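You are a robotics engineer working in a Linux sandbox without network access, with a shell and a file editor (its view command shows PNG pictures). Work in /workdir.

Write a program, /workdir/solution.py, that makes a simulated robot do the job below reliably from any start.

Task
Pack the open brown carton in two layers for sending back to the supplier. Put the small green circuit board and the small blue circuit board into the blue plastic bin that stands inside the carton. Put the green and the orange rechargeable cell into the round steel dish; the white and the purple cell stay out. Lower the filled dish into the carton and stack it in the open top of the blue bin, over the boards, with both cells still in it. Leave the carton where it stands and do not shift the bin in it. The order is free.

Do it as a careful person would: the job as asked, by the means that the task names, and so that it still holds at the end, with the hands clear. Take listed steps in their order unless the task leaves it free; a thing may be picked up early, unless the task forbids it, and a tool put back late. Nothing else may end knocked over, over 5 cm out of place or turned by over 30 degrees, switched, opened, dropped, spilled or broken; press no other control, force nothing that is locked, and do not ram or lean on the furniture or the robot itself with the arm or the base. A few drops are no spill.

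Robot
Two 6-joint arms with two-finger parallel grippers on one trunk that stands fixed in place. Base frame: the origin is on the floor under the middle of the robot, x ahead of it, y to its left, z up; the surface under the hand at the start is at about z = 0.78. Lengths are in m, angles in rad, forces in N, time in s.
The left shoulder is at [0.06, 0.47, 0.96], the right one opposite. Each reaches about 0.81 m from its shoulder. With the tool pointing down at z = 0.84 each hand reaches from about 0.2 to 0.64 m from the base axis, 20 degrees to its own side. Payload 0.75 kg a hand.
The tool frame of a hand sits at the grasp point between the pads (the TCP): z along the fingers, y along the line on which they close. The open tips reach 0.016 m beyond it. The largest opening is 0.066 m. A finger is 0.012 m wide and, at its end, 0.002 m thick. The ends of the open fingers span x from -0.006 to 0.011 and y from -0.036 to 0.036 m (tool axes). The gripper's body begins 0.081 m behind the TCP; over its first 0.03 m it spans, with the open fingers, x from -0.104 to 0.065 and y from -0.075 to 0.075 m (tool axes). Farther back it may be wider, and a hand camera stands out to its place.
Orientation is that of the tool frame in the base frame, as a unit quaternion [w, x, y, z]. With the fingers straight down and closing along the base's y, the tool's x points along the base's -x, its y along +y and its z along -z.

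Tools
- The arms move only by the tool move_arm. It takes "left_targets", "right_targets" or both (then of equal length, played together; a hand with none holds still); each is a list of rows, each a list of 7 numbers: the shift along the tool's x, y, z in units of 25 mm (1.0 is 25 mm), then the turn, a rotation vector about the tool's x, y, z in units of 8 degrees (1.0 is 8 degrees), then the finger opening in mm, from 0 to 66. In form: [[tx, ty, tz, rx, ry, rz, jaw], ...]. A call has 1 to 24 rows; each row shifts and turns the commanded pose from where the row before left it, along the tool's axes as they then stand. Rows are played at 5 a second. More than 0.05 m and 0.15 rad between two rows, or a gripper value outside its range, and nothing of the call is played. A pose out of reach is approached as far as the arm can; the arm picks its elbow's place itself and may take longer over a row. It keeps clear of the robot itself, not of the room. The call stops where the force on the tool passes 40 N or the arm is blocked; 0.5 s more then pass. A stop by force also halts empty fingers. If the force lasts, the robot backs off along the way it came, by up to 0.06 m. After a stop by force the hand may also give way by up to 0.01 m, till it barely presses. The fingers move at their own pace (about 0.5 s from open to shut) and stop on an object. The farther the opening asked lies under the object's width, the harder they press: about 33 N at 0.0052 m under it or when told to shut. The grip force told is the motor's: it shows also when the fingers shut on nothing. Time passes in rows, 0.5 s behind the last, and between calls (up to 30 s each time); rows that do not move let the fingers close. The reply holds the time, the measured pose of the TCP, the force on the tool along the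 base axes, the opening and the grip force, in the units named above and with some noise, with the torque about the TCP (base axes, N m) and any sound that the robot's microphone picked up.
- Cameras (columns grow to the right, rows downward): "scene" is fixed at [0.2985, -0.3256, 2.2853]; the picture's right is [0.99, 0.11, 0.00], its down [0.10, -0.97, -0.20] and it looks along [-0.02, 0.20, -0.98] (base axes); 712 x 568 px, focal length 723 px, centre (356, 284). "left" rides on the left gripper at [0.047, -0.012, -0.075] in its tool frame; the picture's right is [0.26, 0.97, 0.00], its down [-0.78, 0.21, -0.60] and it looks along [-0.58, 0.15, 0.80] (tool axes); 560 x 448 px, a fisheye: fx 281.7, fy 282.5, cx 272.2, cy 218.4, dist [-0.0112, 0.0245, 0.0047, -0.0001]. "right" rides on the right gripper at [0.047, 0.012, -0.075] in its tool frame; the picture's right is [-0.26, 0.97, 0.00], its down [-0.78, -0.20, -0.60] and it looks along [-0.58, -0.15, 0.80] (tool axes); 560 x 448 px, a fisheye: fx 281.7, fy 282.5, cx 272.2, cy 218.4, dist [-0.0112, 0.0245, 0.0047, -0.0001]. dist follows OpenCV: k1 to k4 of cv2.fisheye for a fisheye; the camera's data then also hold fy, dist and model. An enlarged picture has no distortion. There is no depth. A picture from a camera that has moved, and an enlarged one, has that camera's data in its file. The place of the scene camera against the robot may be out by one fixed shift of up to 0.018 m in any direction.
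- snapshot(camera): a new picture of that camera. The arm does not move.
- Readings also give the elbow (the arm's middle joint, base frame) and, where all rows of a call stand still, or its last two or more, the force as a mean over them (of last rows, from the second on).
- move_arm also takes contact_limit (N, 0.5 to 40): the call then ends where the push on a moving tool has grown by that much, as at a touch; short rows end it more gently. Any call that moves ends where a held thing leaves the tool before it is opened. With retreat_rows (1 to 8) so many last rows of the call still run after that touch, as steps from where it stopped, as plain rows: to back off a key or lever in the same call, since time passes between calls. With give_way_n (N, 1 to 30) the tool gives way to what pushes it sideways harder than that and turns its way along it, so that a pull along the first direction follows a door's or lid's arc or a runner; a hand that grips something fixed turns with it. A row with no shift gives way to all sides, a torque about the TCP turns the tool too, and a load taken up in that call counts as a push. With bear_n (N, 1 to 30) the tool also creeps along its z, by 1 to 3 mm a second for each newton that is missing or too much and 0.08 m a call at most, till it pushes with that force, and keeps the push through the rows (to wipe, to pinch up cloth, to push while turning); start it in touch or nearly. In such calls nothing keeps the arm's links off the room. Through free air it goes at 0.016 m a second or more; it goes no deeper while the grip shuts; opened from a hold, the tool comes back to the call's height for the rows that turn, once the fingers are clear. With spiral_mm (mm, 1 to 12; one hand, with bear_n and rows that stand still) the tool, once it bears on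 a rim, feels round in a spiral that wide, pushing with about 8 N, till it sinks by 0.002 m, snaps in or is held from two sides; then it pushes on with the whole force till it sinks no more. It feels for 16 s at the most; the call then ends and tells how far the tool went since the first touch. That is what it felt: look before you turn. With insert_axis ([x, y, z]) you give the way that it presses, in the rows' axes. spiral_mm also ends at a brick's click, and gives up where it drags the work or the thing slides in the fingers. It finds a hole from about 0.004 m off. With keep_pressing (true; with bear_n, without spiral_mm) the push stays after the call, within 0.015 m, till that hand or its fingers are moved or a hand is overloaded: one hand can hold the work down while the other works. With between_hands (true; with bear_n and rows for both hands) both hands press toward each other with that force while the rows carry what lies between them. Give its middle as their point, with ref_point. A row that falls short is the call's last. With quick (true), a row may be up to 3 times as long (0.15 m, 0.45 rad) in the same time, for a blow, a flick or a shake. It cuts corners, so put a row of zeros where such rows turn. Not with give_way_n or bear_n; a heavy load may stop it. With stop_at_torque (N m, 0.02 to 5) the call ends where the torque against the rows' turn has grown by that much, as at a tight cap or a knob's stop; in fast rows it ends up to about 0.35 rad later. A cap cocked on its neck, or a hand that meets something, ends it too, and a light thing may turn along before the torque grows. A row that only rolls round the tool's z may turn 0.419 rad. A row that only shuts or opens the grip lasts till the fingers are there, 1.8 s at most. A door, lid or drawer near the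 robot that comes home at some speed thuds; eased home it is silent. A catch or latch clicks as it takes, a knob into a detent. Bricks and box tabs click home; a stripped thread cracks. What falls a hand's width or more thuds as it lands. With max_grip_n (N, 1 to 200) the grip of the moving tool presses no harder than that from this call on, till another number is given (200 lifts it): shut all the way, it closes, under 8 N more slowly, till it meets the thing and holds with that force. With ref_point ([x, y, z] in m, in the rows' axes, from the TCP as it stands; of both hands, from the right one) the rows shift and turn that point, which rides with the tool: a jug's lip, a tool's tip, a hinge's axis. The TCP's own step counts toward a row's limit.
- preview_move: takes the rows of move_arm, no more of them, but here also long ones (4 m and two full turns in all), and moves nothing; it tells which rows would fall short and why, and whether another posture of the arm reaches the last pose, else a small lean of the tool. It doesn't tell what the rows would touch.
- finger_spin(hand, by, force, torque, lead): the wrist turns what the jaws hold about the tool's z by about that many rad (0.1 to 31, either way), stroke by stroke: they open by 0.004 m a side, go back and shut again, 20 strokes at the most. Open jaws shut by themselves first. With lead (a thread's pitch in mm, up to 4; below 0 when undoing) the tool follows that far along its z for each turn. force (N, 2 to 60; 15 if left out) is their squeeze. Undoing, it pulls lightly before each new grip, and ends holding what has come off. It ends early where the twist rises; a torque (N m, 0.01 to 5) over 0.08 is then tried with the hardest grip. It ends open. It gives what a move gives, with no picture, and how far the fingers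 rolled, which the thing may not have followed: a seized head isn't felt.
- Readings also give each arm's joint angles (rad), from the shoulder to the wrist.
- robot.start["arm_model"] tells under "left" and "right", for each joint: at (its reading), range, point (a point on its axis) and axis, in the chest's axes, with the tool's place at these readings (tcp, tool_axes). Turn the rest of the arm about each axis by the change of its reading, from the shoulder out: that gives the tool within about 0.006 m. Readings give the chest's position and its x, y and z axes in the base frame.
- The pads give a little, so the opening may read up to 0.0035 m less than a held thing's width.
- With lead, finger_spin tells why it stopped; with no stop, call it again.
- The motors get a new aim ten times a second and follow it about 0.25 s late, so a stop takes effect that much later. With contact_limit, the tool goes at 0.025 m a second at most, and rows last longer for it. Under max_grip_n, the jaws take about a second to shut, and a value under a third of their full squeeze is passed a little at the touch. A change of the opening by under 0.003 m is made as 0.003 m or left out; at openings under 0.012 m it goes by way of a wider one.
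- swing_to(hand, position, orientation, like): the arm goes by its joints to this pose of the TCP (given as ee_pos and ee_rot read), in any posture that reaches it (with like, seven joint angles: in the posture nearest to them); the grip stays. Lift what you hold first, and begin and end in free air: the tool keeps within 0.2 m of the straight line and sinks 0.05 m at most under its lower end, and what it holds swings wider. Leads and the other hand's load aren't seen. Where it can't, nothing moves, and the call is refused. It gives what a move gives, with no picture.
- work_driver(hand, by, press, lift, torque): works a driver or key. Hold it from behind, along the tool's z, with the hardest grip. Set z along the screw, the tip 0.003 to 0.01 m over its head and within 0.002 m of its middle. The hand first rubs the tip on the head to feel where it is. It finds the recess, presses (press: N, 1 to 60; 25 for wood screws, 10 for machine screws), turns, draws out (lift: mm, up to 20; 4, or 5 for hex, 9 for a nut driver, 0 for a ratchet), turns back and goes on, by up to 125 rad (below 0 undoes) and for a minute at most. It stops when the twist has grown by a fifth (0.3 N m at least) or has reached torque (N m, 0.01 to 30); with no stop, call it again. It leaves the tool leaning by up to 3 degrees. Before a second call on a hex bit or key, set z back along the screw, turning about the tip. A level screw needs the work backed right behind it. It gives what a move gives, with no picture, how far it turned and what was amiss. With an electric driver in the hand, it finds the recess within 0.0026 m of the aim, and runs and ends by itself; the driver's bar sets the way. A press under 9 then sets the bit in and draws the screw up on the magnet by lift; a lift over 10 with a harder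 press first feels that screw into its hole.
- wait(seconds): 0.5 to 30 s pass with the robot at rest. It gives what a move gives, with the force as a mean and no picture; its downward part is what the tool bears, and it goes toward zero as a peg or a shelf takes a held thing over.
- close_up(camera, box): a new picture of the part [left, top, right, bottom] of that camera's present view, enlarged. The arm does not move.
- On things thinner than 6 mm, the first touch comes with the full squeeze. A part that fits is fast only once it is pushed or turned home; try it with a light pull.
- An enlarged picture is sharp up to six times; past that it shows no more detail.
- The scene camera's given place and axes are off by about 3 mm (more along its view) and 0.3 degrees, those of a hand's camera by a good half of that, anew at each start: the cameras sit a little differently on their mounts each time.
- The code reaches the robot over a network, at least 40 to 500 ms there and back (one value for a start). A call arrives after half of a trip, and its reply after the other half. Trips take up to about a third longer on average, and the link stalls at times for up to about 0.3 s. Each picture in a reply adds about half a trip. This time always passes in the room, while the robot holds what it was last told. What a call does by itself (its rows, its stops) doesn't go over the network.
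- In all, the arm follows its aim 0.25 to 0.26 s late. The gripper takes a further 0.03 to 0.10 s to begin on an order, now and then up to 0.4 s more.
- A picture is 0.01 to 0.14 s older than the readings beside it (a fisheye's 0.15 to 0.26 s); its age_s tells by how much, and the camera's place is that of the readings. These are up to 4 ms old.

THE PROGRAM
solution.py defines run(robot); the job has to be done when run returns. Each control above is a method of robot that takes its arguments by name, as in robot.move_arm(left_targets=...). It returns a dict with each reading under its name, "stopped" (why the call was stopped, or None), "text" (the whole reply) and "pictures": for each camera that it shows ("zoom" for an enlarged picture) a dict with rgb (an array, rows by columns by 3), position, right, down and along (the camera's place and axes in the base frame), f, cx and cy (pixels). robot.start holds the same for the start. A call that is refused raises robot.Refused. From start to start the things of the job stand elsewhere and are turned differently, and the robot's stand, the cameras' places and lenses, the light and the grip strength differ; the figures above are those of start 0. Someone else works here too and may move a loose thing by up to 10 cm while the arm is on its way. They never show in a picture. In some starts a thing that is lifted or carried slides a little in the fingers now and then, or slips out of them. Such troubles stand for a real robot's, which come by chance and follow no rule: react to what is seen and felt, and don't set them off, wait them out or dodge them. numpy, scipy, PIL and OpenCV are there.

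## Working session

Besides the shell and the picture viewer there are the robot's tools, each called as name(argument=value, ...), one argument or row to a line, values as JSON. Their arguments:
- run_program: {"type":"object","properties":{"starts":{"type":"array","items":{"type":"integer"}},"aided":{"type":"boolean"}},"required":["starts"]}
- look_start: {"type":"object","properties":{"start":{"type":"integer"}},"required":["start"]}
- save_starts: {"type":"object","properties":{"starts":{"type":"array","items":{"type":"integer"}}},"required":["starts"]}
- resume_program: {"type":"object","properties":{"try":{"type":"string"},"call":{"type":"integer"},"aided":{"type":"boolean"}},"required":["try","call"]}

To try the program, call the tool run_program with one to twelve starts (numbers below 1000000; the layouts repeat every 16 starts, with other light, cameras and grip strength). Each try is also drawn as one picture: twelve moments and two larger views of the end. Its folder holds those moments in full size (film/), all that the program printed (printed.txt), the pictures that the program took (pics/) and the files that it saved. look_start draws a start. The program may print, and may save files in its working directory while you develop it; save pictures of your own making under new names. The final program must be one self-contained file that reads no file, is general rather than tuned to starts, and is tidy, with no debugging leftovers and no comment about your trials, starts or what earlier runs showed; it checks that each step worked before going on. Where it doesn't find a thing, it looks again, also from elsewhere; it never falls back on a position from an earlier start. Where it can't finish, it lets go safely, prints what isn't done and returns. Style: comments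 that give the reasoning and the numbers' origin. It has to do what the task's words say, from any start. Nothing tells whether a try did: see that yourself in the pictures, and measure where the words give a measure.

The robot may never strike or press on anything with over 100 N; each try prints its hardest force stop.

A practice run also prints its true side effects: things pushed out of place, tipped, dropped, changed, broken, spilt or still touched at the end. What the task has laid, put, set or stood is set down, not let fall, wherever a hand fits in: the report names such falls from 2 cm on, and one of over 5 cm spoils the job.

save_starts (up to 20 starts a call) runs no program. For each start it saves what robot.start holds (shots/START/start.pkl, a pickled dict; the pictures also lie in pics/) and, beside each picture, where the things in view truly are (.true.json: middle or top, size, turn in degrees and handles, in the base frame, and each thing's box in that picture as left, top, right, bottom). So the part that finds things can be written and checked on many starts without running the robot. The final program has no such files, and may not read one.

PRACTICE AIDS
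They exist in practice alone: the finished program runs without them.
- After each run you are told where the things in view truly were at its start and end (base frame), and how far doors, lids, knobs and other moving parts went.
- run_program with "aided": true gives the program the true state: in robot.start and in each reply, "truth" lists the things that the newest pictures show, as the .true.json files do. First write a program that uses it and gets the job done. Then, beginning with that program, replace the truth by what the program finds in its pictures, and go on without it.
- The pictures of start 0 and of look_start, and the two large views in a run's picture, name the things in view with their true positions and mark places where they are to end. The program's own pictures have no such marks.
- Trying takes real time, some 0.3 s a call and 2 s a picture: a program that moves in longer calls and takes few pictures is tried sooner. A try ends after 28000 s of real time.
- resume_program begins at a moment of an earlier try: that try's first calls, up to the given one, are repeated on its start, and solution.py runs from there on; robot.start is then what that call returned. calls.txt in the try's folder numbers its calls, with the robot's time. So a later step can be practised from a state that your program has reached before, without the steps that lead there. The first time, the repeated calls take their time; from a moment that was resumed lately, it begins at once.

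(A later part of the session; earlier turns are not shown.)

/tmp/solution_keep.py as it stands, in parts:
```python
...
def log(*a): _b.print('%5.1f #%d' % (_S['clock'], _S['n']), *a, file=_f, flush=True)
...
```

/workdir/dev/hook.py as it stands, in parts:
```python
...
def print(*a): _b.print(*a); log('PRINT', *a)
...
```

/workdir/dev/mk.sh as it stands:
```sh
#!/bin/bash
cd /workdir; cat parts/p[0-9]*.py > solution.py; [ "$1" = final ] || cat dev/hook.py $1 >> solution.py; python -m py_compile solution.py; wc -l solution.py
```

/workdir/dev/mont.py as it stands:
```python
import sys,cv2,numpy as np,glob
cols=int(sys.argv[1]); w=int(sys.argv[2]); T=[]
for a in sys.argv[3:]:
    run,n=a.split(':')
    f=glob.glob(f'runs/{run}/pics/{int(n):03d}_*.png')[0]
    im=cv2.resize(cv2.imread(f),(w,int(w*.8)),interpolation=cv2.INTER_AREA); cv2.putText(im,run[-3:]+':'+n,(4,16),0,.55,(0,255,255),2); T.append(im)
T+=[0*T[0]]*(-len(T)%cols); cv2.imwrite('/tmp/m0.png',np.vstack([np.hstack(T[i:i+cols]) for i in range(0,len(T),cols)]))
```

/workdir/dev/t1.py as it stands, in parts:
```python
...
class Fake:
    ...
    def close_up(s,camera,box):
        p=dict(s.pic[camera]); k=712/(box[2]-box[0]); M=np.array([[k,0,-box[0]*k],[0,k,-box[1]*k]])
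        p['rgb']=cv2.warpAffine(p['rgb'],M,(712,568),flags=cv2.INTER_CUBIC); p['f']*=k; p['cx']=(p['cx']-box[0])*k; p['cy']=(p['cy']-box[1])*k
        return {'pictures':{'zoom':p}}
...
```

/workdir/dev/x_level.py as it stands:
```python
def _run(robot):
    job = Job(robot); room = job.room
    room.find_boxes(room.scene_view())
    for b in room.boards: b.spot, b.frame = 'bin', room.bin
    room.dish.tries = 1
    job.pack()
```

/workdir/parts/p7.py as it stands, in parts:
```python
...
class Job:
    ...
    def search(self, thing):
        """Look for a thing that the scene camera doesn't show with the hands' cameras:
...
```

View /tmp/m0.png

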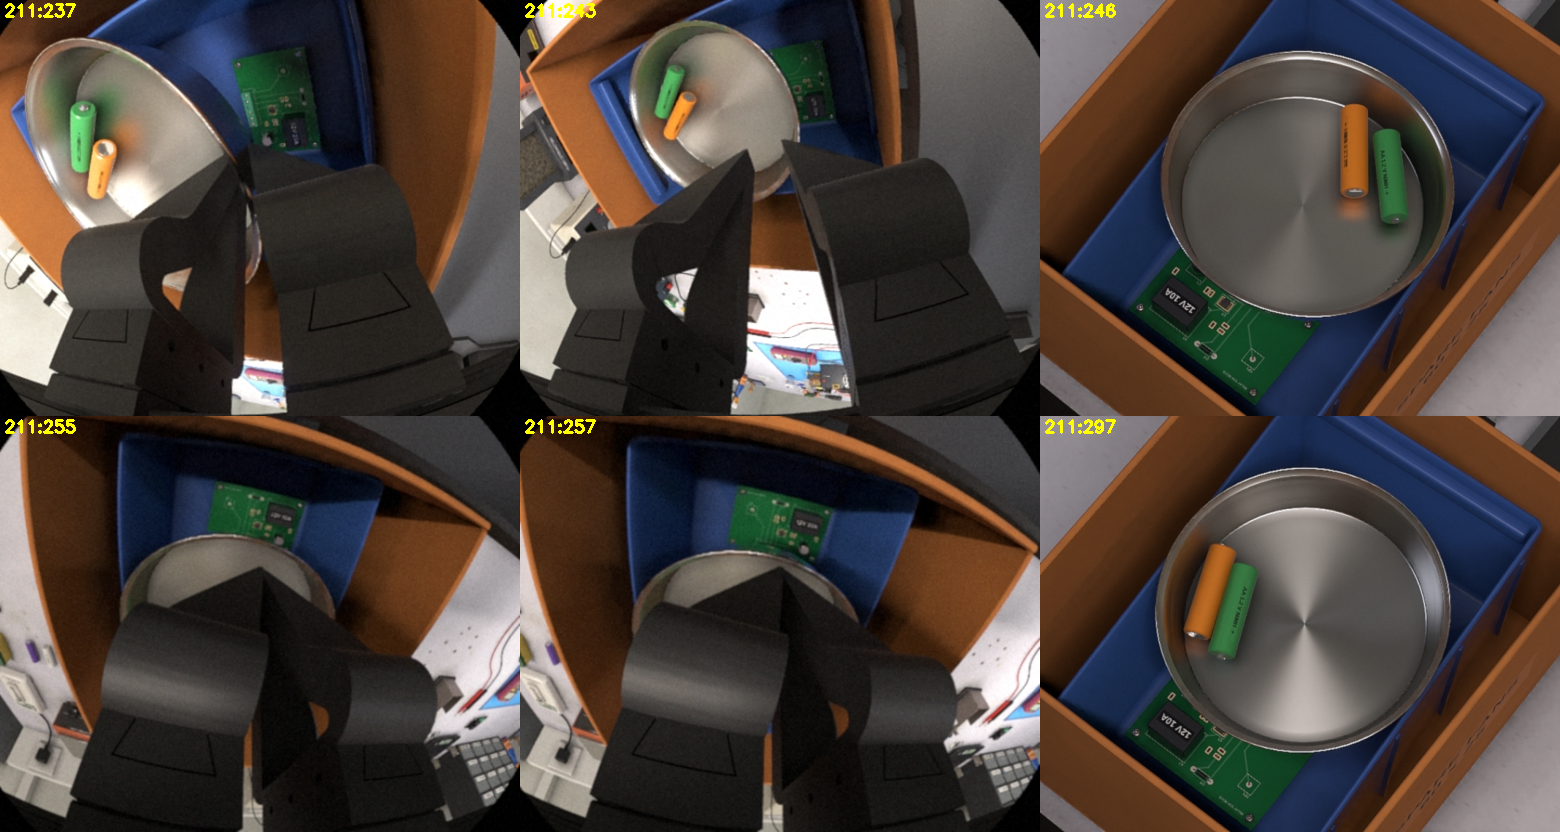

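```bash
cd /workdir; sed -n 195,232p runs/034_start211/calls.txt | tr '\n' ';'; echo; sed -n 1,60p parts/p2.py; cat dev/seat2.py; cp solution.py /tmp/keep.py; dev/mk.sh dev/x_level.py
```

```text
195 281.0 s snapshot;196 287.5 s move_arm;197 292.9 s move_arm;198 294.9 s move_arm;199 294.9 s snapshot;200 296.9 s move_arm;201 298.4 s move_arm;202 300.1 s move_arm;203 301.4 s move_arm;204 302.8 s move_arm;205 304.2 s move_arm;206 304.3 s snapshot;207 306.0 s move_arm;208 307.2 s move_arm;209 308.8 s move_arm;210 311.0 s move_arm;211 312.2 s move_arm;212 312.3 s snapshot;213 317.2 s move_arm;214 317.2 s snapshot;215 317.4 s close_up;216 317.6 s close_up;217 317.8 s close_up;218 318.1 s close_up;219 318.6 s close_up;220 320.3 s close_up;221 320.7 s close_up;222 321.1 s close_up;223 326.8 s move_arm;224 326.9 s snapshot;225 328.6 s move_arm;226 328.7 s snapshot;227 330.4 s move_arm;228 331.8 s move_arm;229 334.1 s move_arm;230 339.1 s move_arm;231 339.1 s snapshot;232 339.3 s close_up;


# ---------------------------------------------------------------- shapes
# Sizes in m, measured on enlarged pictures of the things. Each thing's origin is the middle
# of its foot; a cell's is its centre, with its axis along x.

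BENCH = 0.78                                    # height of the bench, from the robot's description
CARTON = np.array([0.125, 0.105, 0.180])        # half length, half width, height
CARD = 0.004                                    # thickness of the carton's walls and floor
BIN = np.array([0.1175, 0.075, 0.125])          # half length and half width at the rim, height
BIN_TOP_INSIDE = np.array([0.105, 0.0715])      # free half sizes at the rim (a ledge takes some length)
BIN_FLOOR_INSIDE = np.array([0.107, 0.064])     # and at the floor: the walls slope
BIN_FLOOR = 0.004
BOARD = np.array([0.045, 0.030, 0.007])         # half length, half width, height of its face on the spacers
RELAY = np.array([0.0222, 0.0116, 0.022])       # middle of the relay's top on the board
RELAY_HALF = np.array([0.0125, 0.0095])
TERMINAL = np.array([-0.0015, -0.0235, 0.0175]) # and of the terminal block's, which is green on both boards
CELL_HALF, CELL_RADIUS = 0.024, 0.007           # of its coloured wrap; the button stands 2 mm out
DISH_RIM, DISH_HEIGHT = 0.075, 0.042            # radius and height of the rim
DISH_FLOOR_RADIUS, DISH_FLOOR = 0.0628, 0.014   # the floor stands this high on the dish's foot
DISH_WALL = 0.0036                              # thickness of its wall
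DISH_FOOT_RADIUS = 0.045
DISH_SEAT = 0.088                               # its foot's height in the bin's frame when it hangs in the bin's top


class Solid:
    """A convex body: it hides what lies behind it, and its outline can be fitted to a picture."""

    def __init__(self, points, bare_ends=False):
        hull = ConvexHull(points)
        self.points, self.middle = points, points.mean(0)
        self.planes = np.unique(hull.equations.round(9), axis=0)
        self.triangles = points[hull.simplices]
        edges = np.array([(*np.intersect1d(hull.simplices[a], hull.simplices[b]), a, b)
                          for a, near in enumerate(hull.neighbors) for b in near
                          if a < b and hull.equations[a, :3] @ hull.equations[b, :3] < 0.9999])
        self.ends, self.faces = points[edges[:, :2]], hull.equations[edges[:, 2:]]
        self.coloured = (np.abs(self.faces[..., 0]) < 0.99) | (not bare_ends)

    def outline(self, eye):
        """The edges round the coloured faces that the eye sees."""
        facing = (self.faces[..., :3] @ eye + self.faces[..., 3] > 0) & self.coloured
        return self.ends[facing[:, 0] != facing[:, 1]]

    def hides(self, eye, points, margin):
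        """Whether the sight lines to the points pass through the body, grown by the margin."""
        height = self.planes[:, :3] @ eye + self.planes[:, 3] - margin
        rate = (points - eye) @ self.planes[:, :3].T
        crossing = -height / np.where(np.abs(rate) < 1e-12, 1e-12, rate)
        enter = np.where(rate < 0, crossing, 0.0).max(-1)
        leave = np.where(rate >= 0, crossing, 1.0).min(-1)
        return np.maximum(enter, 0) < np.minimum(leave, 1)


class Line:
    """A curve through the points, such as a rim."""

    def __init__(self, points, closed=True):
        self.middle = points.mean(0)
        self.ends = np.stack([points, np.roll(points, -1, 0)], 1)[:None if closed else -1]
import pickle,glob,sys,numpy as np
for f in sorted(sum([glob.glob('/workdir/runs/%s*/log.pkl'%a) for a in sys.argv[1:]],[])):
    try: L=pickle.load(open(f,'rb'))
    except Exception as e: continue
    seq=[];b=None
    for i,(n,k,r) in enumerate(L):
        T={t['name']:t for t in r.get('truth') or []}
        if 'repair bin' in T: b=T['repair bin']
        d=T.get('steel parts dish')
        if d and b and np.hypot(*(np.array(d['centre'][:2])-b['centre'][:2]))<0.04 and d['centre'][2]<0.905:
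            key=(tuple(d['centre']),d['yaw'],d['tilt'])
            if not seq or seq[-1][0]!=key: seq.append((key,i,d,b))
    print(f.split('/')[-2],end=' ')
    for key,i,d,b in seq:
        a=np.radians(b['yaw']); o=np.array(d['centre'][:2])-b['centre'][:2]
        o=np.array([[np.cos(a),np.sin(a)],[-np.sin(a),np.cos(a)]])@o*1000
        print('#%d %d,%d,%d t%d y%d |'%(i,-o[1],o[0],round(d['centre'][2]*1000),d['tilt'],(d['yaw']-b['yaw']-12.9+6)%25.714-6),end=' ')
    print()
1683 solution.py
```

resume_program(
  try="034_start211",
  call=230,
  aided=true,
)

```text
start 211: the program ran to its end; ended at 403 s after 92 calls; force stops 0; side effects: none; picture: runs/035_start211/film.png
truly, at the start (base frame, m): green relay board middle [0.257, 0.336, 0.791], turned 67.0 degrees; repair bin middle [0.34, -0.001, 0.846], turned -86.0 degrees; burnt blue relay board middle [0.326, 0.234, 0.791], turned -8.0 degrees; green rechargeable cell middle [0.425, -0.183, 0.787], turned -83.0 degrees; screw dish top [0.261, -0.229, 0.794], turned 4.0 degrees; orange rechargeable cell middle [0.433, -0.407, 0.787], turned 155.0 degrees; steel parts dish middle [0.261, -0.229, 0.801], turned 4.0 degrees; open carton middle [0.34, 0.0, 0.87], turned -3.0 degrees; large blue capacitor middle [0.53, 0.17, 0.822], turned -90.0 degrees; yellow capacitor discharger middle [0.541, 0.085, 0.788], turned -90.0 degrees; fresh carbon filter cassette middle [0.55, -0.07, 0.787], turned -90.0 degrees; power transistor middle [0.566, 0.02, 0.782], turned -90.0 degrees; white rechargeable cell middle [0.58, -0.29, 0.787], turned -90.0 degrees; purple rechargeable cell middle [0.58, -0.33, 0.787], turned -90.0 degrees
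truly, at the end (base frame, m): green relay board middle [0.292, 0.012, 0.799], turned 91.0 degrees; repair bin middle [0.34, -0.001, 0.846], turned -86.0 degrees; burnt blue relay board middle [0.39, 0.014, 0.799], turned 94.0 degrees; green rechargeable cell middle [0.326, 0.031, 0.894], turned 117.0 degrees; screw dish top [0.346, -0.001, 0.889], turned 168.0 degrees; orange rechargeable cell middle [0.328, 0.047, 0.894], turned 106.0 degrees; steel parts dish middle [0.345, -0.001, 0.896], turned 168.0 degrees; red probe lead middle [0.337, 0.684, 0.787]; black probe lead middle [0.36, 0.711, 0.79]; flux brush middle [0.495, -0.453, 0.784], turned -90.0 degrees; soldering iron stand middle [0.575, 0.49, 0.808], turned -90.0 degrees; multimeter dial middle [0.443, 0.86, 0.812], turned to 0.0 degrees (shut 0.0, open 120.0); red test probe middle [0.569, 0.695, 0.785], turned -90.0 degrees; long-nose pliers middle [0.324, 0.891, 0.786], turned -90.0 degrees; multimeter light button middle [0.48, 0.833, 0.81], slid to -0.0 (shut 0.0, open 0.002)
truly, parts that move: multimeter dial turns from 0 (shut) to 120 (open) degrees: 0 at the start, 0 to 0 on the way, 0 at the end; test fan rotor turns from 0 (shut) to 360 (open) degrees: 0 at the start, 0 to 0 on the way, 0 at the end; preheater dial turns from 0 (shut) to 140 (open) degrees: 0 at the start, 0 to 0 on the way, 0 at the end; multimeter light button slides from 0 (shut) to 2 (open) mm: -0 at the start, -0 to -0 on the way, -0 at the end
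Setback: the left hand has no room or reach to level the dish
Setback: the left hand has no room or reach to level the dish
Setback: the left hand has no room or reach to level the dish
Setback: the left hand has no room or reach to level the dish
```

```bash
cd /workdir; grep -E "dish|plan|PRINT" runs/035_start211/log.txt | cut -c1-230 | head -30; python3 dev/seat2.py 033 035
```

```text
343.3 #7   locate dish bench False ['268:0.16', '247:0.26', '266:0.27']  true [345.  -1. 896.] yaw 168.0 tilt 7 z [0.865, 0.928]
343.3 #8   locate dish bench False ['270:0.18', '265:0.24', '270:0.27']  true [345.  -1. 896.] yaw 168.0 tilt 7 z [0.865, 0.928]
343.3 #9   locate dish bench False ['268:0.17', '226:0.27', '266:0.27']  true [345.  -1. 896.] yaw 168.0 tilt 7 z [0.865, 0.928]
343.3 #10   locate dish bin True ['329:0.96'] [344.3   8.2 877.1] yaw 4 tilt 7.0 true [345.  -1. 896.] yaw 168.0 tilt 7 z [0.865, 0.928]
343.3 #17   locate green cell dish True ['52:0.98'] [322.6  39.5 895.9] yaw 24 tilt 7.0 true [326.  31. 894.] yaw 117.0 tilt 29 z [0.882, 0.907]
343.3 #22   locate orange cell dish True ['52:0.98'] [323.1  55.5 896.1] yaw 22 tilt 7.0 true [328.  47. 894.] yaw 106.0 tilt 132 z [0.882, 0.907]
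371.0 #37   locate dish bin True ['329:0.96'] [352.6   3.5 877.1] yaw 4 tilt 7.0 true [345.  -1. 896.] yaw 168.0 tilt 7 z [0.865, 0.928]
371.0 #38   locate green cell dish True ['52:0.98'] [331.   34.8 896. ] yaw 24 tilt 7.1 true [326.  31. 894.] yaw 117.0 tilt 29 z [0.882, 0.907]
371.0 #39   locate orange cell dish True ['52:0.98'] [331.5  50.8 896.2] yaw 22 tilt 7.1 true [328.  47. 894.] yaw 106.0 tilt 132 z [0.882, 0.907]
371.0 #45 PRINT Setback: the left hand has no room or reach to level the dish
377.9 #48   locate dish bin True ['329:0.95'] [352.6   3.5 877.1] yaw 4 tilt 7.0 true [345.  -1. 896.] yaw 168.0 tilt 7 z [0.865, 0.928]
377.9 #49   locate green cell dish True ['52:0.98'] [331.   34.8 896. ] yaw 24 tilt 7.1 true [326.  31. 894.] yaw 117.0 tilt 29 z [0.882, 0.907]
377.9 #50   locate orange cell dish True ['52:0.98'] [331.5  50.8 896.2] yaw 22 tilt 7.1 true [328.  47. 894.] yaw 106.0 tilt 132 z [0.882, 0.907]
377.9 #56 PRINT Setback: the left hand has no room or reach to level the dish
384.5 #59   locate dish bin True ['329:0.95'] [352.6   3.5 877.1] yaw 4 tilt 7.0 true [345.  -1. 896.] yaw 168.0 tilt 7 z [0.865, 0.928]
384.5 #60   locate green cell dish True ['52:0.98'] [331.   34.8 895.9] yaw 24 tilt 7.1 true [326.  31. 894.] yaw 117.0 tilt 29 z [0.882, 0.907]
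384.5 #61   locate orange cell dish True ['52:0.98'] [331.5  50.8 896.2] yaw 22 tilt 7.1 true [328.  47. 894.] yaw 106.0 tilt 132 z [0.882, 0.907]
384.5 #67 PRINT Setback: the left hand has no room or reach to level the dish
391.4 #70   locate dish bin True ['329:0.95'] [352.6   3.5 877.1] yaw 4 tilt 7.0 true [345.  -1. 896.] yaw 168.0 tilt 7 z [0.865, 0.928]
391.4 #71   locate green cell dish True ['52:0.98'] [331.   34.8 896. ] yaw 24 tilt 7.1 true [326.  31. 894.] yaw 117.0 tilt 29 z [0.882, 0.907]
391.4 #72   locate orange cell dish True ['52:0.98'] [331.5  50.8 896.2] yaw 22 tilt 7.1 true [328.  47. 894.] yaw 106.0 tilt 132 z [0.882, 0.907]
391.4 #78 PRINT Setback: the left hand has no room or reach to level the dish
398.2 #81   locate dish bin True ['329:0.95'] [352.6   3.5 877.1] yaw 4 tilt 7.0 true [345.  -1. 896.] yaw 168.0 tilt 7 z [0.865, 0.928]
398.2 #82   locate green cell dish True ['52:0.98'] [331.   34.8 895.9] yaw 24 tilt 7.1 true [326.  31. 894.] yaw 117.0 tilt 29 z [0.882, 0.907]
398.2 #83   locate orange cell dish True ['52:0.98'] [331.5  50.8 896.2] yaw 22 tilt 7.1 true [328.  47. 894.] yaw 106.0 tilt 132 z [0.882, 0.907]
033_start120 #204 -3,0,902 t6 y10 | #205 -2,0,896 t4 y10 | #230 -3,0,896 t1 y10 | 
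033_start121 #208 -6,0,901 t7 y3 | #209 -3,0,894 t7 y2 | #210 -4,0,893 t5 y2 | #234 -5,0,893 t2 y2 | 
033_start122 #219 -2,0,901 t7 y5 | #220 -3,0,895 t6 y5 | #245 -5,0,895 t1 y5 | 
033_start123 #204 -3,0,903 t7 y6 | #205 -3,0,896 t5 y7 | #228 -3,0,896 t3 y7 | #229 -4,0,896 t1 y7 | 
033_start124 #287 -3,0,903 t7 y13 | #288 -3,0,897 t6 y13 | #289 -3,0,897 t4 y12 | #290 -3,0,897 t4 y13 | 
033_start125 #242 -5,0,900 t6 y11 | #243 -4,1,897 t3 y11 | 
033_start126 #219 -5,0,903 t8 y10 | #220 -4,0,897 t7 y10 | #221 -3,0,897 t6 y10 | #244 -4,0,896 t3 y10 | 
033_start127 #244 -2,1,902 t7 y19 | #245 0,0,895 t6 y19 | #268 -1,0,895 t2 y19 | #269 -2,0,895 t1 y19 | 
033_start128 #208 -4,0,904 t6 y11 | #209 -5,0,897 t4 y11 | #210 -6,0,897 t2 y11 | #211 -6,0,897 t1 y11 | 
033_start129 #250 -3,0,898 t7 y1 | #251 -5,0,896 t7 y1 | #252 -5,0,894 t7 y1 | #253 -5,0,892 t4 y1 | #254 -4,0,892 t4 y1 | 
033_start130 #292 -4,0,903 t5 y10 | #293 -5,0,897 t4 y10 | #294 -5,0,896 t4 y10 | 
033_start131 #208 -7,0,904 t4 y10 | #209 -9,0,896 t2 y10 | 
035_start211 #0 -4,0,896 t7 y9 | 
```

resume_program(
  try="034_start211",
  call=213,
  aided=true,
)

```text
start 211: the program ran to its end; ended at 378 s after 67 calls; force stops 0; side effects: none; picture: runs/036_start211/film.png
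truly, at the start (base frame, m): green relay board middle [0.257, 0.336, 0.791], turned 67.0 degrees; repair bin middle [0.34, -0.001, 0.846], turned -86.0 degrees; burnt blue relay board middle [0.326, 0.234, 0.791], turned -8.0 degrees; green rechargeable cell middle [0.425, -0.183, 0.787], turned -83.0 degrees; screw dish top [0.261, -0.229, 0.794], turned 4.0 degrees; orange rechargeable cell middle [0.433, -0.407, 0.787], turned 155.0 degrees; steel parts dish middle [0.261, -0.229, 0.801], turned 4.0 degrees; open carton middle [0.34, 0.0, 0.87], turned -3.0 degrees; large blue capacitor middle [0.53, 0.17, 0.822], turned -90.0 degrees; yellow capacitor discharger middle [0.541, 0.085, 0.788], turned -90.0 degrees; fresh carbon filter cassette middle [0.55, -0.07, 0.787], turned -90.0 degrees; power transistor middle [0.566, 0.02, 0.782], turned -90.0 degrees; white rechargeable cell middle [0.58, -0.29, 0.787], turned -90.0 degrees; purple rechargeable cell middle [0.58, -0.33, 0.787], turned -90.0 degrees
truly, at the end (base frame, m): green relay board middle [0.292, 0.012, 0.799], turned 91.0 degrees; repair bin middle [0.34, -0.001, 0.846], turned -86.0 degrees; green rechargeable cell middle [0.346, 0.012, 0.897], turned -44.0 degrees; screw dish top [0.344, -0.001, 0.889], turned 169.0 degrees; orange rechargeable cell middle [0.351, 0.038, 0.896], turned 130.0 degrees; steel parts dish middle [0.344, -0.001, 0.896], turned 169.0 degrees; red probe lead middle [0.337, 0.684, 0.787]; black probe lead middle [0.36, 0.711, 0.79]; flux brush middle [0.495, -0.453, 0.784], turned -90.0 degrees; soldering iron stand middle [0.575, 0.49, 0.808], turned -90.0 degrees; long-nose pliers middle [0.324, 0.891, 0.786], turned -90.0 degrees; multimeter dial middle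 [0.443, 0.86, 0.812], turned to 0.0 degrees (shut 0.0, open 120.0)
truly, parts that move: multimeter dial turns from 0 (shut) to 120 (open) degrees: 0 at the start, 0 to 0 on the way, 0 at the end; test fan rotor turns from 0 (shut) to 360 (open) degrees: 0 at the start, 0 to 0 on the way, 0 at the end; preheater dial turns from 0 (shut) to 140 (open) degrees: 0 at the start, 0 to 0 on the way, 0 at the end; multimeter light button slides from 0 (shut) to 2 (open) mm: -0 at the start, -0 to -0 on the way, -0 at the end
```

```bash
cd /workdir; grep -vE "cell|board|False" runs/036_start211/log.txt | cut -c1-230 | head -30; python3 dev/seat2.py 036; python3 - <<'E'
import pickle,numpy as np
S=pickle.load(open('/workdir/runs/036_start211/states.pkl','rb'))
last=None
for k,v in S.items():
    spot,f=v[2][4]
    if f is not None:
        yaw=v[0][35]; z=f[:3,2]; c,s=np.cos(yaw),np.sin(yaw)
        key=(round(np.degrees(c*z[0]+s*z[1]),1),round(np.degrees(-s*z[0]+c*z[1]),1))
        if key!=last: print(k,spot,'lean along',key[0],'across',key[1]); last=key
E
```

```text
321.4 #10   locate dish bin True ['298:0.94'] [335.3   9.1 876.6] yaw 4 tilt 5.0 true [343.  -1. 896.] yaw 169.0 tilt 6 z [0.867, 0.926]
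339.1 #30   boxes True ['123:0.88'] [343.    4.5   0.9 342.7   3.3   3.9]
341.3 #32 look left [ 377.1  200.4 1039. ] yaw 81 tilt 14.0 open 66.0 off [-1.  -0.3  0.5  4.  -1.7  0.1] [ 2.1 -1.3 -0.7]
341.3 #32   boxes True ['131:0.90'] [343.6   3.5   1.  343.6   2.2   3.9]
344.6 #34 look left [ 171.5   62.1 1038.5] yaw 160 tilt 9.1 open 66.0 off [-1.6 -0.3  0.6  4.3 -2.  -0.8] []
344.6 #34   boxes True ['170:0.92'] [344.4   4.3   1.  344.3   3.2   3.9]
349.0 #37   locate dish bin True ['298:0.94'] [344.7   3.  876.6] yaw 4 tilt 5.0 true [343.  -1. 896.] yaw 169.0 tilt 6 z [0.867, 0.926]
349.0 #45 plan level the dish [279.2   2.4 934.5] yaw -179 tilt 0.0 open 0 clear [30.9 45. ] strain -0.35
358.9 #47 look left [282.2   4.8 975.9] yaw -179 tilt 1.9 open 0.0 off [-1.6 -0.2  0.4  4.4 -1.8 -0.7] []
358.9 #47   boxes True ['87:1.00'] [345.    3.5   0.9 344.9   2.1   4. ]
360.8 #48 creep [3.8]
360.8 #49 look left [277.7   2.4 963. ] yaw -180 tilt 0.6 open 0.0 off [-1.5 -0.1  0.4  4.4 -2.  -0.7] []
360.8 #49   boxes True ['83:0.99'] [345.1   3.6   0.9 344.9   2.2   4. ]
362.5 #50 creep [1.5]
363.9 #51 creep [2.3]
363.9 #51 lowered [-0.5 -0.1 -2.2] [-3.3, 5.7, 1.3]
371.3 #55   locate dish bin True ['329:0.89'] [349.1   2.5 876.5] yaw 4 tilt 1.4 true [344.  -1. 896.] yaw 169.0 tilt 1 z [0.874, 0.919]
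378.4 #64 jaw 0.011 0.011
036_start211 #0 -2,0,896 t6 y10 | #51 -3,0,896 t1 y10 | 
11 bin lean along 5.0 across -0.3
56 bin lean along -1.3 across -0.5
```

```bash
cd /workdir; cat > solution.py <<'E'
import cv2, numpy as np
def run(robot):
    print({k: robot.start[k] for k in ('left_ee_pos', 'left_ee_rot', 'left_wrist_force')})
    r = robot.close_up(camera='left', box=[140, 80, 420, 304])
    r = robot.close_up(camera='scene', box=[330, 230, 500, 366])
    for t in r.get('truth') or []:
        if t['name'] in ('steel parts dish', 'repair bin'): print(t)
E
cat runs/034_start211/pics/246_zoom.json | head -c 600; python3 -c "
import json
for n in (255,257): print(json.load(open('/workdir/runs/034_start211/pics/%d_left.json'%n)))"
```

```text
{"position": [0.0122, -0.2119, 1.9111], "right": [0.6319, -0.775, 0.0], "down": [-0.7365, -0.6005, -0.3113], "along": [0.2413, 0.1967, -0.9503], "f": 2880.0, "cx": 265.4, "cy": 430.9, "age_s": 0.031}{'position': [0.2386, -0.0071, 1.0588], 'right': [-0.2554, 0.9658, 0.0445], 'down': [0.8275, 0.1945, 0.5267], 'along': [0.5001, 0.1714, -0.8488], 'f': 281.7, 'cx': 272.2, 'cy': 218.4, 'fy': 282.5, 'dist': [-0.0112, 0.0245, 0.0047, -0.0001], 'model': 'fisheye', 'age_s': 0.233}
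{'position': [0.2353, -0.0034, 1.0427], 'right': [-0.2669, 0.9636, 0.0158], 'down': [0.8212, 0.2187, 0.527], 'along': [0.5043, 0.1536, -0.8498], 'f': 281.7, 'cx': 272.2, 'cy': 218.4, 'fy': 282.5, 'dist': [-0.0112, 0.0245, 0.0047, -0.0001], 'model': 'fisheye', 'age_s': 0.221}
```

resume_program(
  try="034_start211",
  call=227,
  aided=true,
)

```text
start 211: the program ran to its end; ended at 331 s after 2 calls; force stops 0; side effects: none; picture: runs/037_start211/film.png
truly, at the start (base frame, m): green relay board middle [0.257, 0.336, 0.791], turned 67.0 degrees; repair bin middle [0.34, -0.001, 0.846], turned -86.0 degrees; burnt blue relay board middle [0.326, 0.234, 0.791], turned -8.0 degrees; green rechargeable cell middle [0.425, -0.183, 0.787], turned -83.0 degrees; screw dish top [0.261, -0.229, 0.794], turned 4.0 degrees; orange rechargeable cell middle [0.433, -0.407, 0.787], turned 155.0 degrees; steel parts dish middle [0.261, -0.229, 0.801], turned 4.0 degrees; open carton middle [0.34, 0.0, 0.87], turned -3.0 degrees; large blue capacitor middle [0.53, 0.17, 0.822], turned -90.0 degrees; yellow capacitor discharger middle [0.541, 0.085, 0.788], turned -90.0 degrees; fresh carbon filter cassette middle [0.55, -0.07, 0.787], turned -90.0 degrees; power transistor middle [0.566, 0.02, 0.782], turned -90.0 degrees; white rechargeable cell middle [0.58, -0.29, 0.787], turned -90.0 degrees; purple rechargeable cell middle [0.58, -0.33, 0.787], turned -90.0 degrees
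truly, at the end (base frame, m): green relay board middle [0.292, 0.012, 0.799], turned 91.0 degrees; repair bin middle [0.34, -0.001, 0.846], turned -86.0 degrees; green rechargeable cell middle [0.381, -0.028, 0.893], turned 136.0 degrees; screw dish top [0.342, -0.001, 0.889], turned 169.0 degrees; orange rechargeable cell middle [0.382, -0.003, 0.893], turned -48.0 degrees; steel parts dish middle [0.343, -0.001, 0.896], turned 169.0 degrees; open carton middle [0.34, 0.0, 0.87], turned -3.0 degrees; power transistor middle [0.506, 0.02, 0.782], turned -90.0 degrees; yellow capacitor discharger middle [0.541, 0.085, 0.788], turned -90.0 degrees; power transistor middle [0.536, 0.02, 0.782], turned -90.0 degrees; fresh carbon filter cassette middle [0.55, -0.07, 0.787], turned -90.0 degrees; large blue capacitor middle [0.53, 0.17, 0.822], turned -90.0 degrees; power transistor middle [0.566, 0.02, 0.782], turned -90.0 degrees; flux brush middle [0.495, -0.453, 0.784], turned -90.0 degrees; test fan rotor middle [0.65, 0.105, 0.793], turned to 0.0 degrees (shut 0.0, open 360.0); spare cooling fan middle [0.65, 0.105, 0.792], turned -90.0 degrees
truly, parts that move: multimeter dial turns from 0 (shut) to 120 (open) degrees: 0 at the start, 0 to 0 on the way, 0 at the end; test fan rotor turns from 0 (shut) to 360 (open) degrees: 0 at the start, 0 to 0 on the way, 0 at the end
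{'left_ee_pos': [0.2763, 0.0077, 0.9515], 'left_ee_rot': [-0.043, -0.006, 0.999, -0.01], 'left_wrist_force': [0.0, -0.8, 5.3]}
{'name': 'repair bin', 'centre': [0.34, -0.001, 0.846], 'size': [0.15, 0.235, 0.125], 'yaw': -86.0, 'tilt': 0, 'foot_top_z': [0.784, 0.909], 'handles': [[0.226, -0.009, 0.849]]}
{'name': 'steel parts dish', 'centre': [0.343, -0.001, 0.896], 'size': [0.15, 0.146, 0.042], 'yaw': 169.0, 'tilt': 6, 'foot_top_z': [0.867, 0.926]}
```

resume_program(
  try="034_start211",
  call=228,
  aided=true,
)

```text
start 211: the program ran to its end; ended at 332 s after 2 calls; force stops 0; side effects: screw dish is still touched; picture: runs/038_start211/film.png
truly, at the start (base frame, m): green relay board middle [0.257, 0.336, 0.791], turned 67.0 degrees; repair bin middle [0.34, -0.001, 0.846], turned -86.0 degrees; burnt blue relay board middle [0.326, 0.234, 0.791], turned -8.0 degrees; green rechargeable cell middle [0.425, -0.183, 0.787], turned -83.0 degrees; screw dish top [0.261, -0.229, 0.794], turned 4.0 degrees; orange rechargeable cell middle [0.433, -0.407, 0.787], turned 155.0 degrees; steel parts dish middle [0.261, -0.229, 0.801], turned 4.0 degrees; open carton middle [0.34, 0.0, 0.87], turned -3.0 degrees; large blue capacitor middle [0.53, 0.17, 0.822], turned -90.0 degrees; yellow capacitor discharger middle [0.541, 0.085, 0.788], turned -90.0 degrees; fresh carbon filter cassette middle [0.55, -0.07, 0.787], turned -90.0 degrees; power transistor middle [0.566, 0.02, 0.782], turned -90.0 degrees; white rechargeable cell middle [0.58, -0.29, 0.787], turned -90.0 degrees; purple rechargeable cell middle [0.58, -0.33, 0.787], turned -90.0 degrees
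truly, at the end (base frame, m): green relay board middle [0.292, 0.012, 0.799], turned 91.0 degrees; repair bin middle [0.34, -0.001, 0.846], turned -86.0 degrees; green rechargeable cell middle [0.354, 0.005, 0.898], turned 130.0 degrees; steel parts dish middle [0.345, -0.001, 0.896], turned 168.0 degrees; open carton middle [0.34, 0.0, 0.87], turned -3.0 degrees; power transistor middle [0.536, 0.02, 0.782], turned -90.0 degrees; yellow capacitor discharger middle [0.541, 0.085, 0.788], turned -90.0 degrees; fresh carbon filter cassette middle [0.55, -0.07, 0.787], turned -90.0 degrees; large blue capacitor middle [0.53, 0.17, 0.822], turned -90.0 degrees; power transistor middle [0.566, 0.02, 0.782], turned -90.0 degrees; flux brush middle [0.495, -0.453, 0.784], turned -90.0 degrees; test fan rotor middle [0.65, 0.105, 0.793], turned to 0.0 degrees (shut 0.0, open 360.0); spare cooling fan middle [0.65, 0.105, 0.792], turned -90.0 degrees; white rechargeable cell middle [0.58, -0.29, 0.787], turned -90.0 degrees
truly, parts that move: test fan rotor turns from 0 (shut) to 360 (open) degrees: 0 at the start, 0 to 0 on the way, 0 at the end
{'left_ee_pos': [0.2759, 0.0067, 0.9294], 'left_ee_rot': [-0.045, -0.006, 0.999, 0.001], 'left_wrist_force': [1.4, -1.0, 6.1]}
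{'name': 'repair bin', 'centre': [0.34, -0.001, 0.846], 'size': [0.15, 0.235, 0.125], 'yaw': -86.0, 'tilt': 0, 'foot_top_z': [0.784, 0.909], 'handles': [[0.226, -0.009, 0.849]]}
{'name': 'steel parts dish', 'centre': [0.345, -0.001, 0.896], 'size': [0.15, 0.146, 0.042], 'yaw': 168.0, 'tilt': 7, 'foot_top_z': [0.865, 0.928]}
```

```bash
cd /workdir; cat > dev/lean.py <<'E'
import pickle,numpy as np,sys,glob
for p in sorted(sum([glob.glob('/workdir/runs/%s*/states.pkl'%a) for a in sys.argv[1:]],[])):
    S=pickle.load(open(p,'rb')); last=None; print(p.split('/')[-2],end=' ')
    for k,v in S.items():
        spot,f=v[2][4]
        if spot=='bin':
            yaw=v[0][35]; z=f[:3,2]; c,s=np.cos(yaw),np.sin(yaw)
            key=(round(np.degrees(c*z[0]+s*z[1]),1),round(np.degrees(-s*z[0]+c*z[1]),1))
            if last is None or np.abs(np.subtract(key,last)).max()>0.3: print('#%d along %.1f across %.1f |'%(k,*key),end=' '); last=key
    print()
E
python3 dev/lean.py 033 035 036; grep -h "lowered" runs/033*/log.txt | awk '{print}' | wc -l; for d in runs/033*; do grep -A9 "plan level" $d/log.txt | grep lowered; done; python3 dev/mont.py 2 700 037_start211:1 038_start211:1 2>&1 | tail -1; ls runs/037_start211/pics
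```

```text
033_start120 #209 along 5.1 across -0.1 | #211 along 4.1 across -0.2 | #213 along 4.1 across -1.0 | #235 along -1.0 across -0.6 | 
033_start121 #214 along 6.2 across -0.5 | #216 along 4.1 across -0.6 | #239 along 1.7 across -0.0 | 
033_start122 #224 along 6.3 across -0.3 | #226 along 5.8 across -0.4 | #250 along -0.7 across 0.3 | 
033_start123 #209 along 6.1 across 0.2 | #211 along 4.9 across -0.4 | #213 along 4.7 across 0.2 | #234 along 0.6 across -0.0 | 
033_start124 #293 along 5.9 across -0.2 | #295 along 4.0 across -0.1 | #297 along 3.9 across -0.5 | 
033_start125 #248 along 6.4 across -0.1 | #250 along 2.0 across 0.7 | 
033_start126 #224 along 7.5 across -0.1 | #226 along 6.0 across -0.2 | #228 along 6.6 across -0.2 | #249 along 2.7 across -0.0 | 
033_start127 #249 along 6.0 across 0.3 | #253 along 5.5 across -0.0 | #273 along 1.0 across -0.4 | 
033_start128 #214 along 5.4 across 0.1 | #216 along 1.2 across -0.6 | 
033_start129 #256 along 6.4 across -0.2 | #258 along 4.1 across -1.2 | 
033_start130 #297 along 4.3 across -0.2 | #299 along 3.7 across -0.6 | #301 along 3.8 across -0.9 | 
033_start131 #213 along 3.1 across -0.5 | #215 along 1.7 across -0.7 | 
035_start211 #11 along -7.0 across -0.1 | 
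036_start211 #11 along 5.0 across -0.3 | #56 along -1.3 across -0.5 | 
139
313.7 #230 lowered [-0.5 -0.2 -2.7] [0.9, -2.5, 6.1]
329.5 #234 lowered [-0.2  0.2  0.2] [1.5, -1.8, 6.0]
356.7 #245 lowered [-0.4  0.4 -2.5] [11.5, -17.8, 1.3]
331.0 #229 lowered [ 0.2 -0.1 -0.8] [-0.8, 2.5, 4.9]
350.4 #244 lowered [0.4 0.7 1.4] [7.2, 14.6, 5.0]
374.4 #268 lowered [-0.3  0.2 -0.9] [0.7, -1.8, 5.5]
IndexError: list index out of range
267_zoom.json
267_zoom.png
268_zoom.json
268_zoom.png
```

```bash
cd /workdir; cat parts/p4.py
```

```text
# ---------------------------------------------------------------- the arms
# The six joints, in the order used here: base, shoulder, elbow, forearm roll, wrist pitch, wrist roll.

# Friction lets a joint rest short of its aim, whichever way it went. From commanded against read angles:
# this much, and at shoulder and elbow more for each metre that the wrist is out, as their load grows.
DEAD_BAND = np.array([0.15, 0.35, 0.2, 0.1, 0.1, 0.1]) * DEG
DEAD_BAND_GROWTH = np.array([0, 1.8, 0.6, 0, 0, 0]) * DEG
# The angles that plans keep to. They lie inside the joints' ranges, and away from the stretched elbow
# and the straight wrist, where the joints swing widely for small moves. The elbow's upper end keeps
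# the hand off the arm's own base.
LOWEST = np.array([-np.pi, -2.6, 0.55, -1.3, 0.35, -2.8])
HIGHEST = np.array([np.pi, -0.2, 2.5, 1.3, 2.1, 2.8])


class Arm:
    """One arm. `read` is the tool's pose by the motors, `tool` its true pose as far as that is known."""

    def __init__(self, robot, side, errors):
        self.robot, self.side = robot, side
        model = robot.start["arm_model"][side]
        shoulder, elbow, wrist = np.array(model["point"])[[1, 3, 5]]
        self.shoulder = place(pose(robot.start["chest position"], np.array(robot.start["chest axes"]).T), shoulder)
        self.upper, self.fore, self.hand = np.linalg.norm([elbow - shoulder, wrist - elbow, model["tcp"] - wrist], axis=1)
        self.camera_side = 1 if side == "right" else -1     # along the tool's y
        self.errors = errors            # the six joints' offsets, then the shift and turn that they leave unexplained
        self.mount = None               # how the camera sits off its nominal place, once measured
        self.play = np.zeros(6)         # how far each joint's aim is ahead of it
        self.jaw = WIDE_OPEN            # the opening that is asked for
        self.load = None                # the thing in the hand,
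        self.grip = None                # the tool's pose in its frame as planned,
        self.held = None                # its frame in the tool's as last seen,
        self.width = None               # the opening at which it was gripped,
        self.taken = None               # and from which spot, with which pose of the tool
        self.note(robot.start)
        self.last_look = self.read

    def note(self, reply):
        w, x, y, z = reply[self.side + "_ee_rot"]
        self.read = pose(reply[self.side + "_ee_pos"], Rotation.from_quat([x, y, z, w]).as_matrix())
        self.opening = reply[self.side + "_opening"]

    def linkage(self, tool):
        """The joints' angles for a pose (or a stack of them), elbow up, and the tool's shift and turn per joint."""
        tcp, along = tool[..., :3, 3], tool[..., :3, 2]
        wrist = tcp - self.hand * along
        out = wrist - self.shoulder
        span = np.linalg.norm(out, axis=-1)
        bearing = np.arctan2(out[..., 1], out[..., 0])
        across = heading(bearing + np.pi / 2)
        rise = np.arctan2(out[..., 2], np.hypot(out[..., 0], out[..., 1])) + np.arccos(np.clip(
            (self.upper ** 2 + span ** 2 - self.fore ** 2) / (2 * self.upper * span), -1, 1))
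        upper = np.cos(rise)[..., None] * heading(bearing) + np.sin(rise)[..., None] * UP
        elbow = self.shoulder + self.upper * upper
        fore = unit(wrist - elbow)
        hinge = unit(np.cross(fore, along))
        angles = np.stack([bearing, -rise, angle_about(across, upper, fore), angle_about(fore, across, hinge),
                           angle_about(hinge, fore, along), angle_about(along, hinge, tool[..., :3, 1])], -1)
        axes = np.stack(np.broadcast_arrays(UP, across, across, fore, hinge, along), -2)
        pivots = np.stack(np.broadcast_arrays(self.shoulder, self.shoulder, elbow, wrist, wrist, wrist), -2)
        return angles, np.concatenate([np.cross(axes, tcp[..., None, :] - pivots), axes], -1).swapaxes(-1, -2)

    def error_at(self, read):
        return self.linkage(read)[1] @ self.errors[:6] + self.errors[6:]

    @property
    def tool(self):
        return nudged(self.read, self.error_at(self.read))

    @property
    def slide(self):
        """How the load has shifted and turned from its planned place between the pads, in tool axes."""
        return change_between(PADS, self.held @ self.grip @ PADS)

    def reading_for(self, tool):
        read = tool
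        for _ in range(3):
            read = nudged(tool, -self.error_at(read))
        return read

    def strain(self, tools):
        """How far the poses take the worst joint beyond the angles that plans keep to; below 0 within them."""
        angles = self.linkage(self.reading_for(tools))[0]
        return np.maximum(LOWEST - angles, angles - HIGHEST)[..., 1:].max(-1)

    def within_reach(self, path):
        """The poses, each leant towards the shoulder as little as it takes to keep the elbow bent."""
        away = np.cross(UP, unit((self.shoulder - path[:, :3, 3]) * [1, 1, 0]))
        leans = np.arange(0, 30)[:, None, None] * DEG * np.c_[0 * away, away]
        options = nudged(path, leans)
        bent = self.linkage(self.reading_for(options))[0][..., 2] >= LOWEST[2] - 0.05
        return options[bent.argmax(0), np.arange(len(path))]

    def between(self, first, second, step):
        """Poses along the straight way. The yaw is counted from the arm's bearing, so the wrist never winds up."""
        ends = []
        for tool in (first, second):
            bearing = self.linkage(tool)[0][0]
            lean = np.cross(-UP, tool[:3, 2])
            lean = unit(lean) * np.arctan2(np.linalg.norm(lean), -tool[2, 2])
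            ends.append(np.r_[tool[:3, 3], lean, bearing + wrapped(yaw_of(turn(-lean) @ tool[:3, :3] @ DOWN) - bearing)])
        way = ends[1] - ends[0]
        count = int(np.ceil(max(np.linalg.norm(way[:3]), 0.22 * np.linalg.norm(way[3:]), 1e-6) / step))
        mixed = ends[0] + np.arange(1, count + 1)[:, None] / count * way
        return pose(mixed[:, :3], turn(mixed[:, 3:6]) @ turn(mixed[:, 6:] * UP) @ DOWN)

    def follow(self, path):
        """Go through the true poses, each joint aimed ahead by its dead band. Gives why it stopped, or None."""
        path = np.concatenate([self.read[None], self.reading_for(path)])
        angles, rates = self.linkage(path)
        out = np.linalg.norm((path[:, :3, 3] - self.hand * path[:, :3, 2] - self.shoulder)[:, :2], axis=1)
        bands, plays = DEAD_BAND + out[:, None] * DEAD_BAND_GROWTH, [self.play]
        for moved, band in zip(wrapped(np.diff(angles, axis=0)), bands[1:]):
            # A joint is swung through its band only for a real move, not for one as small as the arm's scatter.
            plays.append(np.clip(plays[-1] + 5 * moved, -band, band))
        aims = nudged(path, (rates @ np.array(plays)[..., None])[..., 0])
        rows = []
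        for first, second in zip(aims, aims[1:]):
            step = change_between(np.eye(4), inverse(first) @ second)
            parts = int(max(np.linalg.norm(step[:3]) / 0.048, np.linalg.norm(step[3:]) / 0.145)) + 1    # a row's limits
            rows += [np.r_[turn(-step[3:] * i / parts) @ step[:3] / 0.025, step[3:] / (8 * DEG)] / parts for i in range(parts)]
        stopped = self.send(rows + [np.zeros(6)])
        self.play = np.zeros(6) if stopped else plays[-1]
        return stopped

    def ease(self, goal):
        """Take back the part of the last move that the tool could not follow, and with it the push."""
        shift = self.read[:3, :3].T @ (self.tool[:3, 3] - goal[:3, 3])
        self.send([np.r_[shift / 0.025, 0, 0, 0], np.zeros(6)])

    def send(self, rows):
        for at in range(0, len(rows), 24):
            targets = [[*map(float, row), 1000 * float(self.jaw)] for row in rows[at:at + 24]]
            reply = self.robot.move_arm(**{self.side + "_targets": targets})
            self.note(reply)
            if reply["stopped"]:
                return reply["stopped"]
        return None

    def set_jaw(self, opening):
        """Open or shut the fingers with the arm at rest; they take up to a second."""
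        self.jaw = opening
        self.send([np.zeros(6)] * 4)
```

```bash
cd /workdir; python3 - <<'E'
import pickle,numpy as np
L=pickle.load(open('runs/036_start211/log.pkl','rb'))
for i in range(46,54):
    n,k,r=L[i]; print(i,n,r.get('left_ee_pos'),r.get('left_ee_rot'),r.get('left_wrist_force'), np.round(np.sum(np.array(k['left_targets'])[:,:3],0)*25,1) if 'left_targets' in k else '')
E
python3 dev/mont.py 2 700 037_start211:267 038_start211:268
```

```text
46 move_arm [0.279, 0.0085, 0.9779] [-0.038, -0.01, 0.999, 0.01] [-11.7, 23.5, -8.1] [ -18.7 -544.2  122.9]
47 snapshot None None None 
48 move_arm [0.2738, 0.0061, 0.9665] [-0.044, -0.01, 0.999, 0.0] [13.1, -24.8, 4.0] [ 6.1  0.8 -2.2]
49 snapshot None None None 
50 move_arm [0.2748, 0.0058, 0.9494] [-0.042, -0.016, 0.999, -0.006] [6.7, -12.4, 0.1] [-5.5  1.3 18.5]
51 move_arm [0.2748, 0.0061, 0.9358] [-0.043, -0.016, 0.999, -0.004] [-3.3, 5.7, 1.3] [-3.2  1.5 30.5]
52 move_arm [0.2772, 0.0051, 0.9721] [-0.04, -0.013, 0.999, -0.007] [-1.8, 2.6, -8.7] [  3.5  -3.5 -60. ]
53 move_arm [0.2466, 0.5511, 1.0803] [0.001, -0.004, 0.999, -0.054] [-6.6, -5.9, -9.3] [  21.4  541.2 -122.3]
```

View /tmp/m0.png

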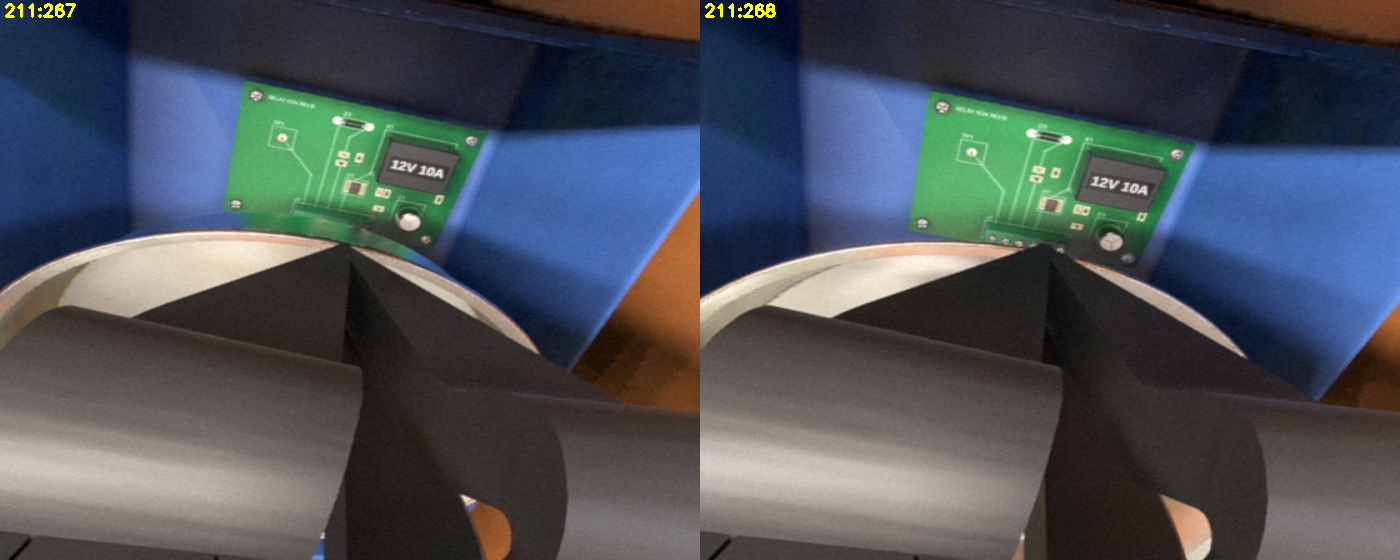

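```bash
cd /workdir; python3 - <<'E'
import glob,re,numpy as np,collections
D=collections.defaultdict(list)
for f in sorted(glob.glob('runs/03[03]*/log.txt')+glob.glob('runs/02[6-9]*/log.txt')):
    what=None
    for l in open(f):
        m=re.search(r'plan (.*?) \[',l)
        if m: what=m.group(1).replace('green ','').replace('blue ','').replace('orange ','')
        m=re.search(r'lowered \[(.*?)\]',l)
        if m: D[what].append([float(x) for x in m.group(1).split()])
np.set_printoptions(precision=1,suppress=True,linewidth=200)
for k,v in D.items():
    v=np.array(v); print(k,len(v),'z pct',np.percentile(v[:,2],[0,2,10,50,90,98,100]),'xy',np.percentile(np.hypot(v[:,0],v[:,1]),[50,90,100]))
E
```

```text
take the dish 62 z pct [-10.5  -3.   -1.5   0.1   1.1   1.2   1.3] xy [0.7 1.5 3.7]
set the dish down 59 z pct [-2.9 -2.6 -1.6  0.4  1.8  2.4  3.8] xy [0.7 1.7 3.3]
take the board 89 z pct [-2.2 -1.5 -0.9  0.   1.2  3.8  7.1] xy [0.7 2.2 5.1]
set the board down 76 z pct [-3.2 -2.  -1.2 -0.2  1.4  1.7  1.9] xy [0.8 1.8 2.4]
take the cell 76 z pct [-1.3 -1.2 -0.7  0.   1.2  1.4  1.8] xy [0.8 1.6 3.1]
set the cell down 76 z pct [-0.5 -0.5  0.1  0.9  1.6  2.2  2.4] xy [0.7 1.3 3. ]
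level the dish 6 z pct [-2.7 -2.7 -2.6 -0.9  0.8  1.3  1.4] xy [0.4 0.7 0.8]
```

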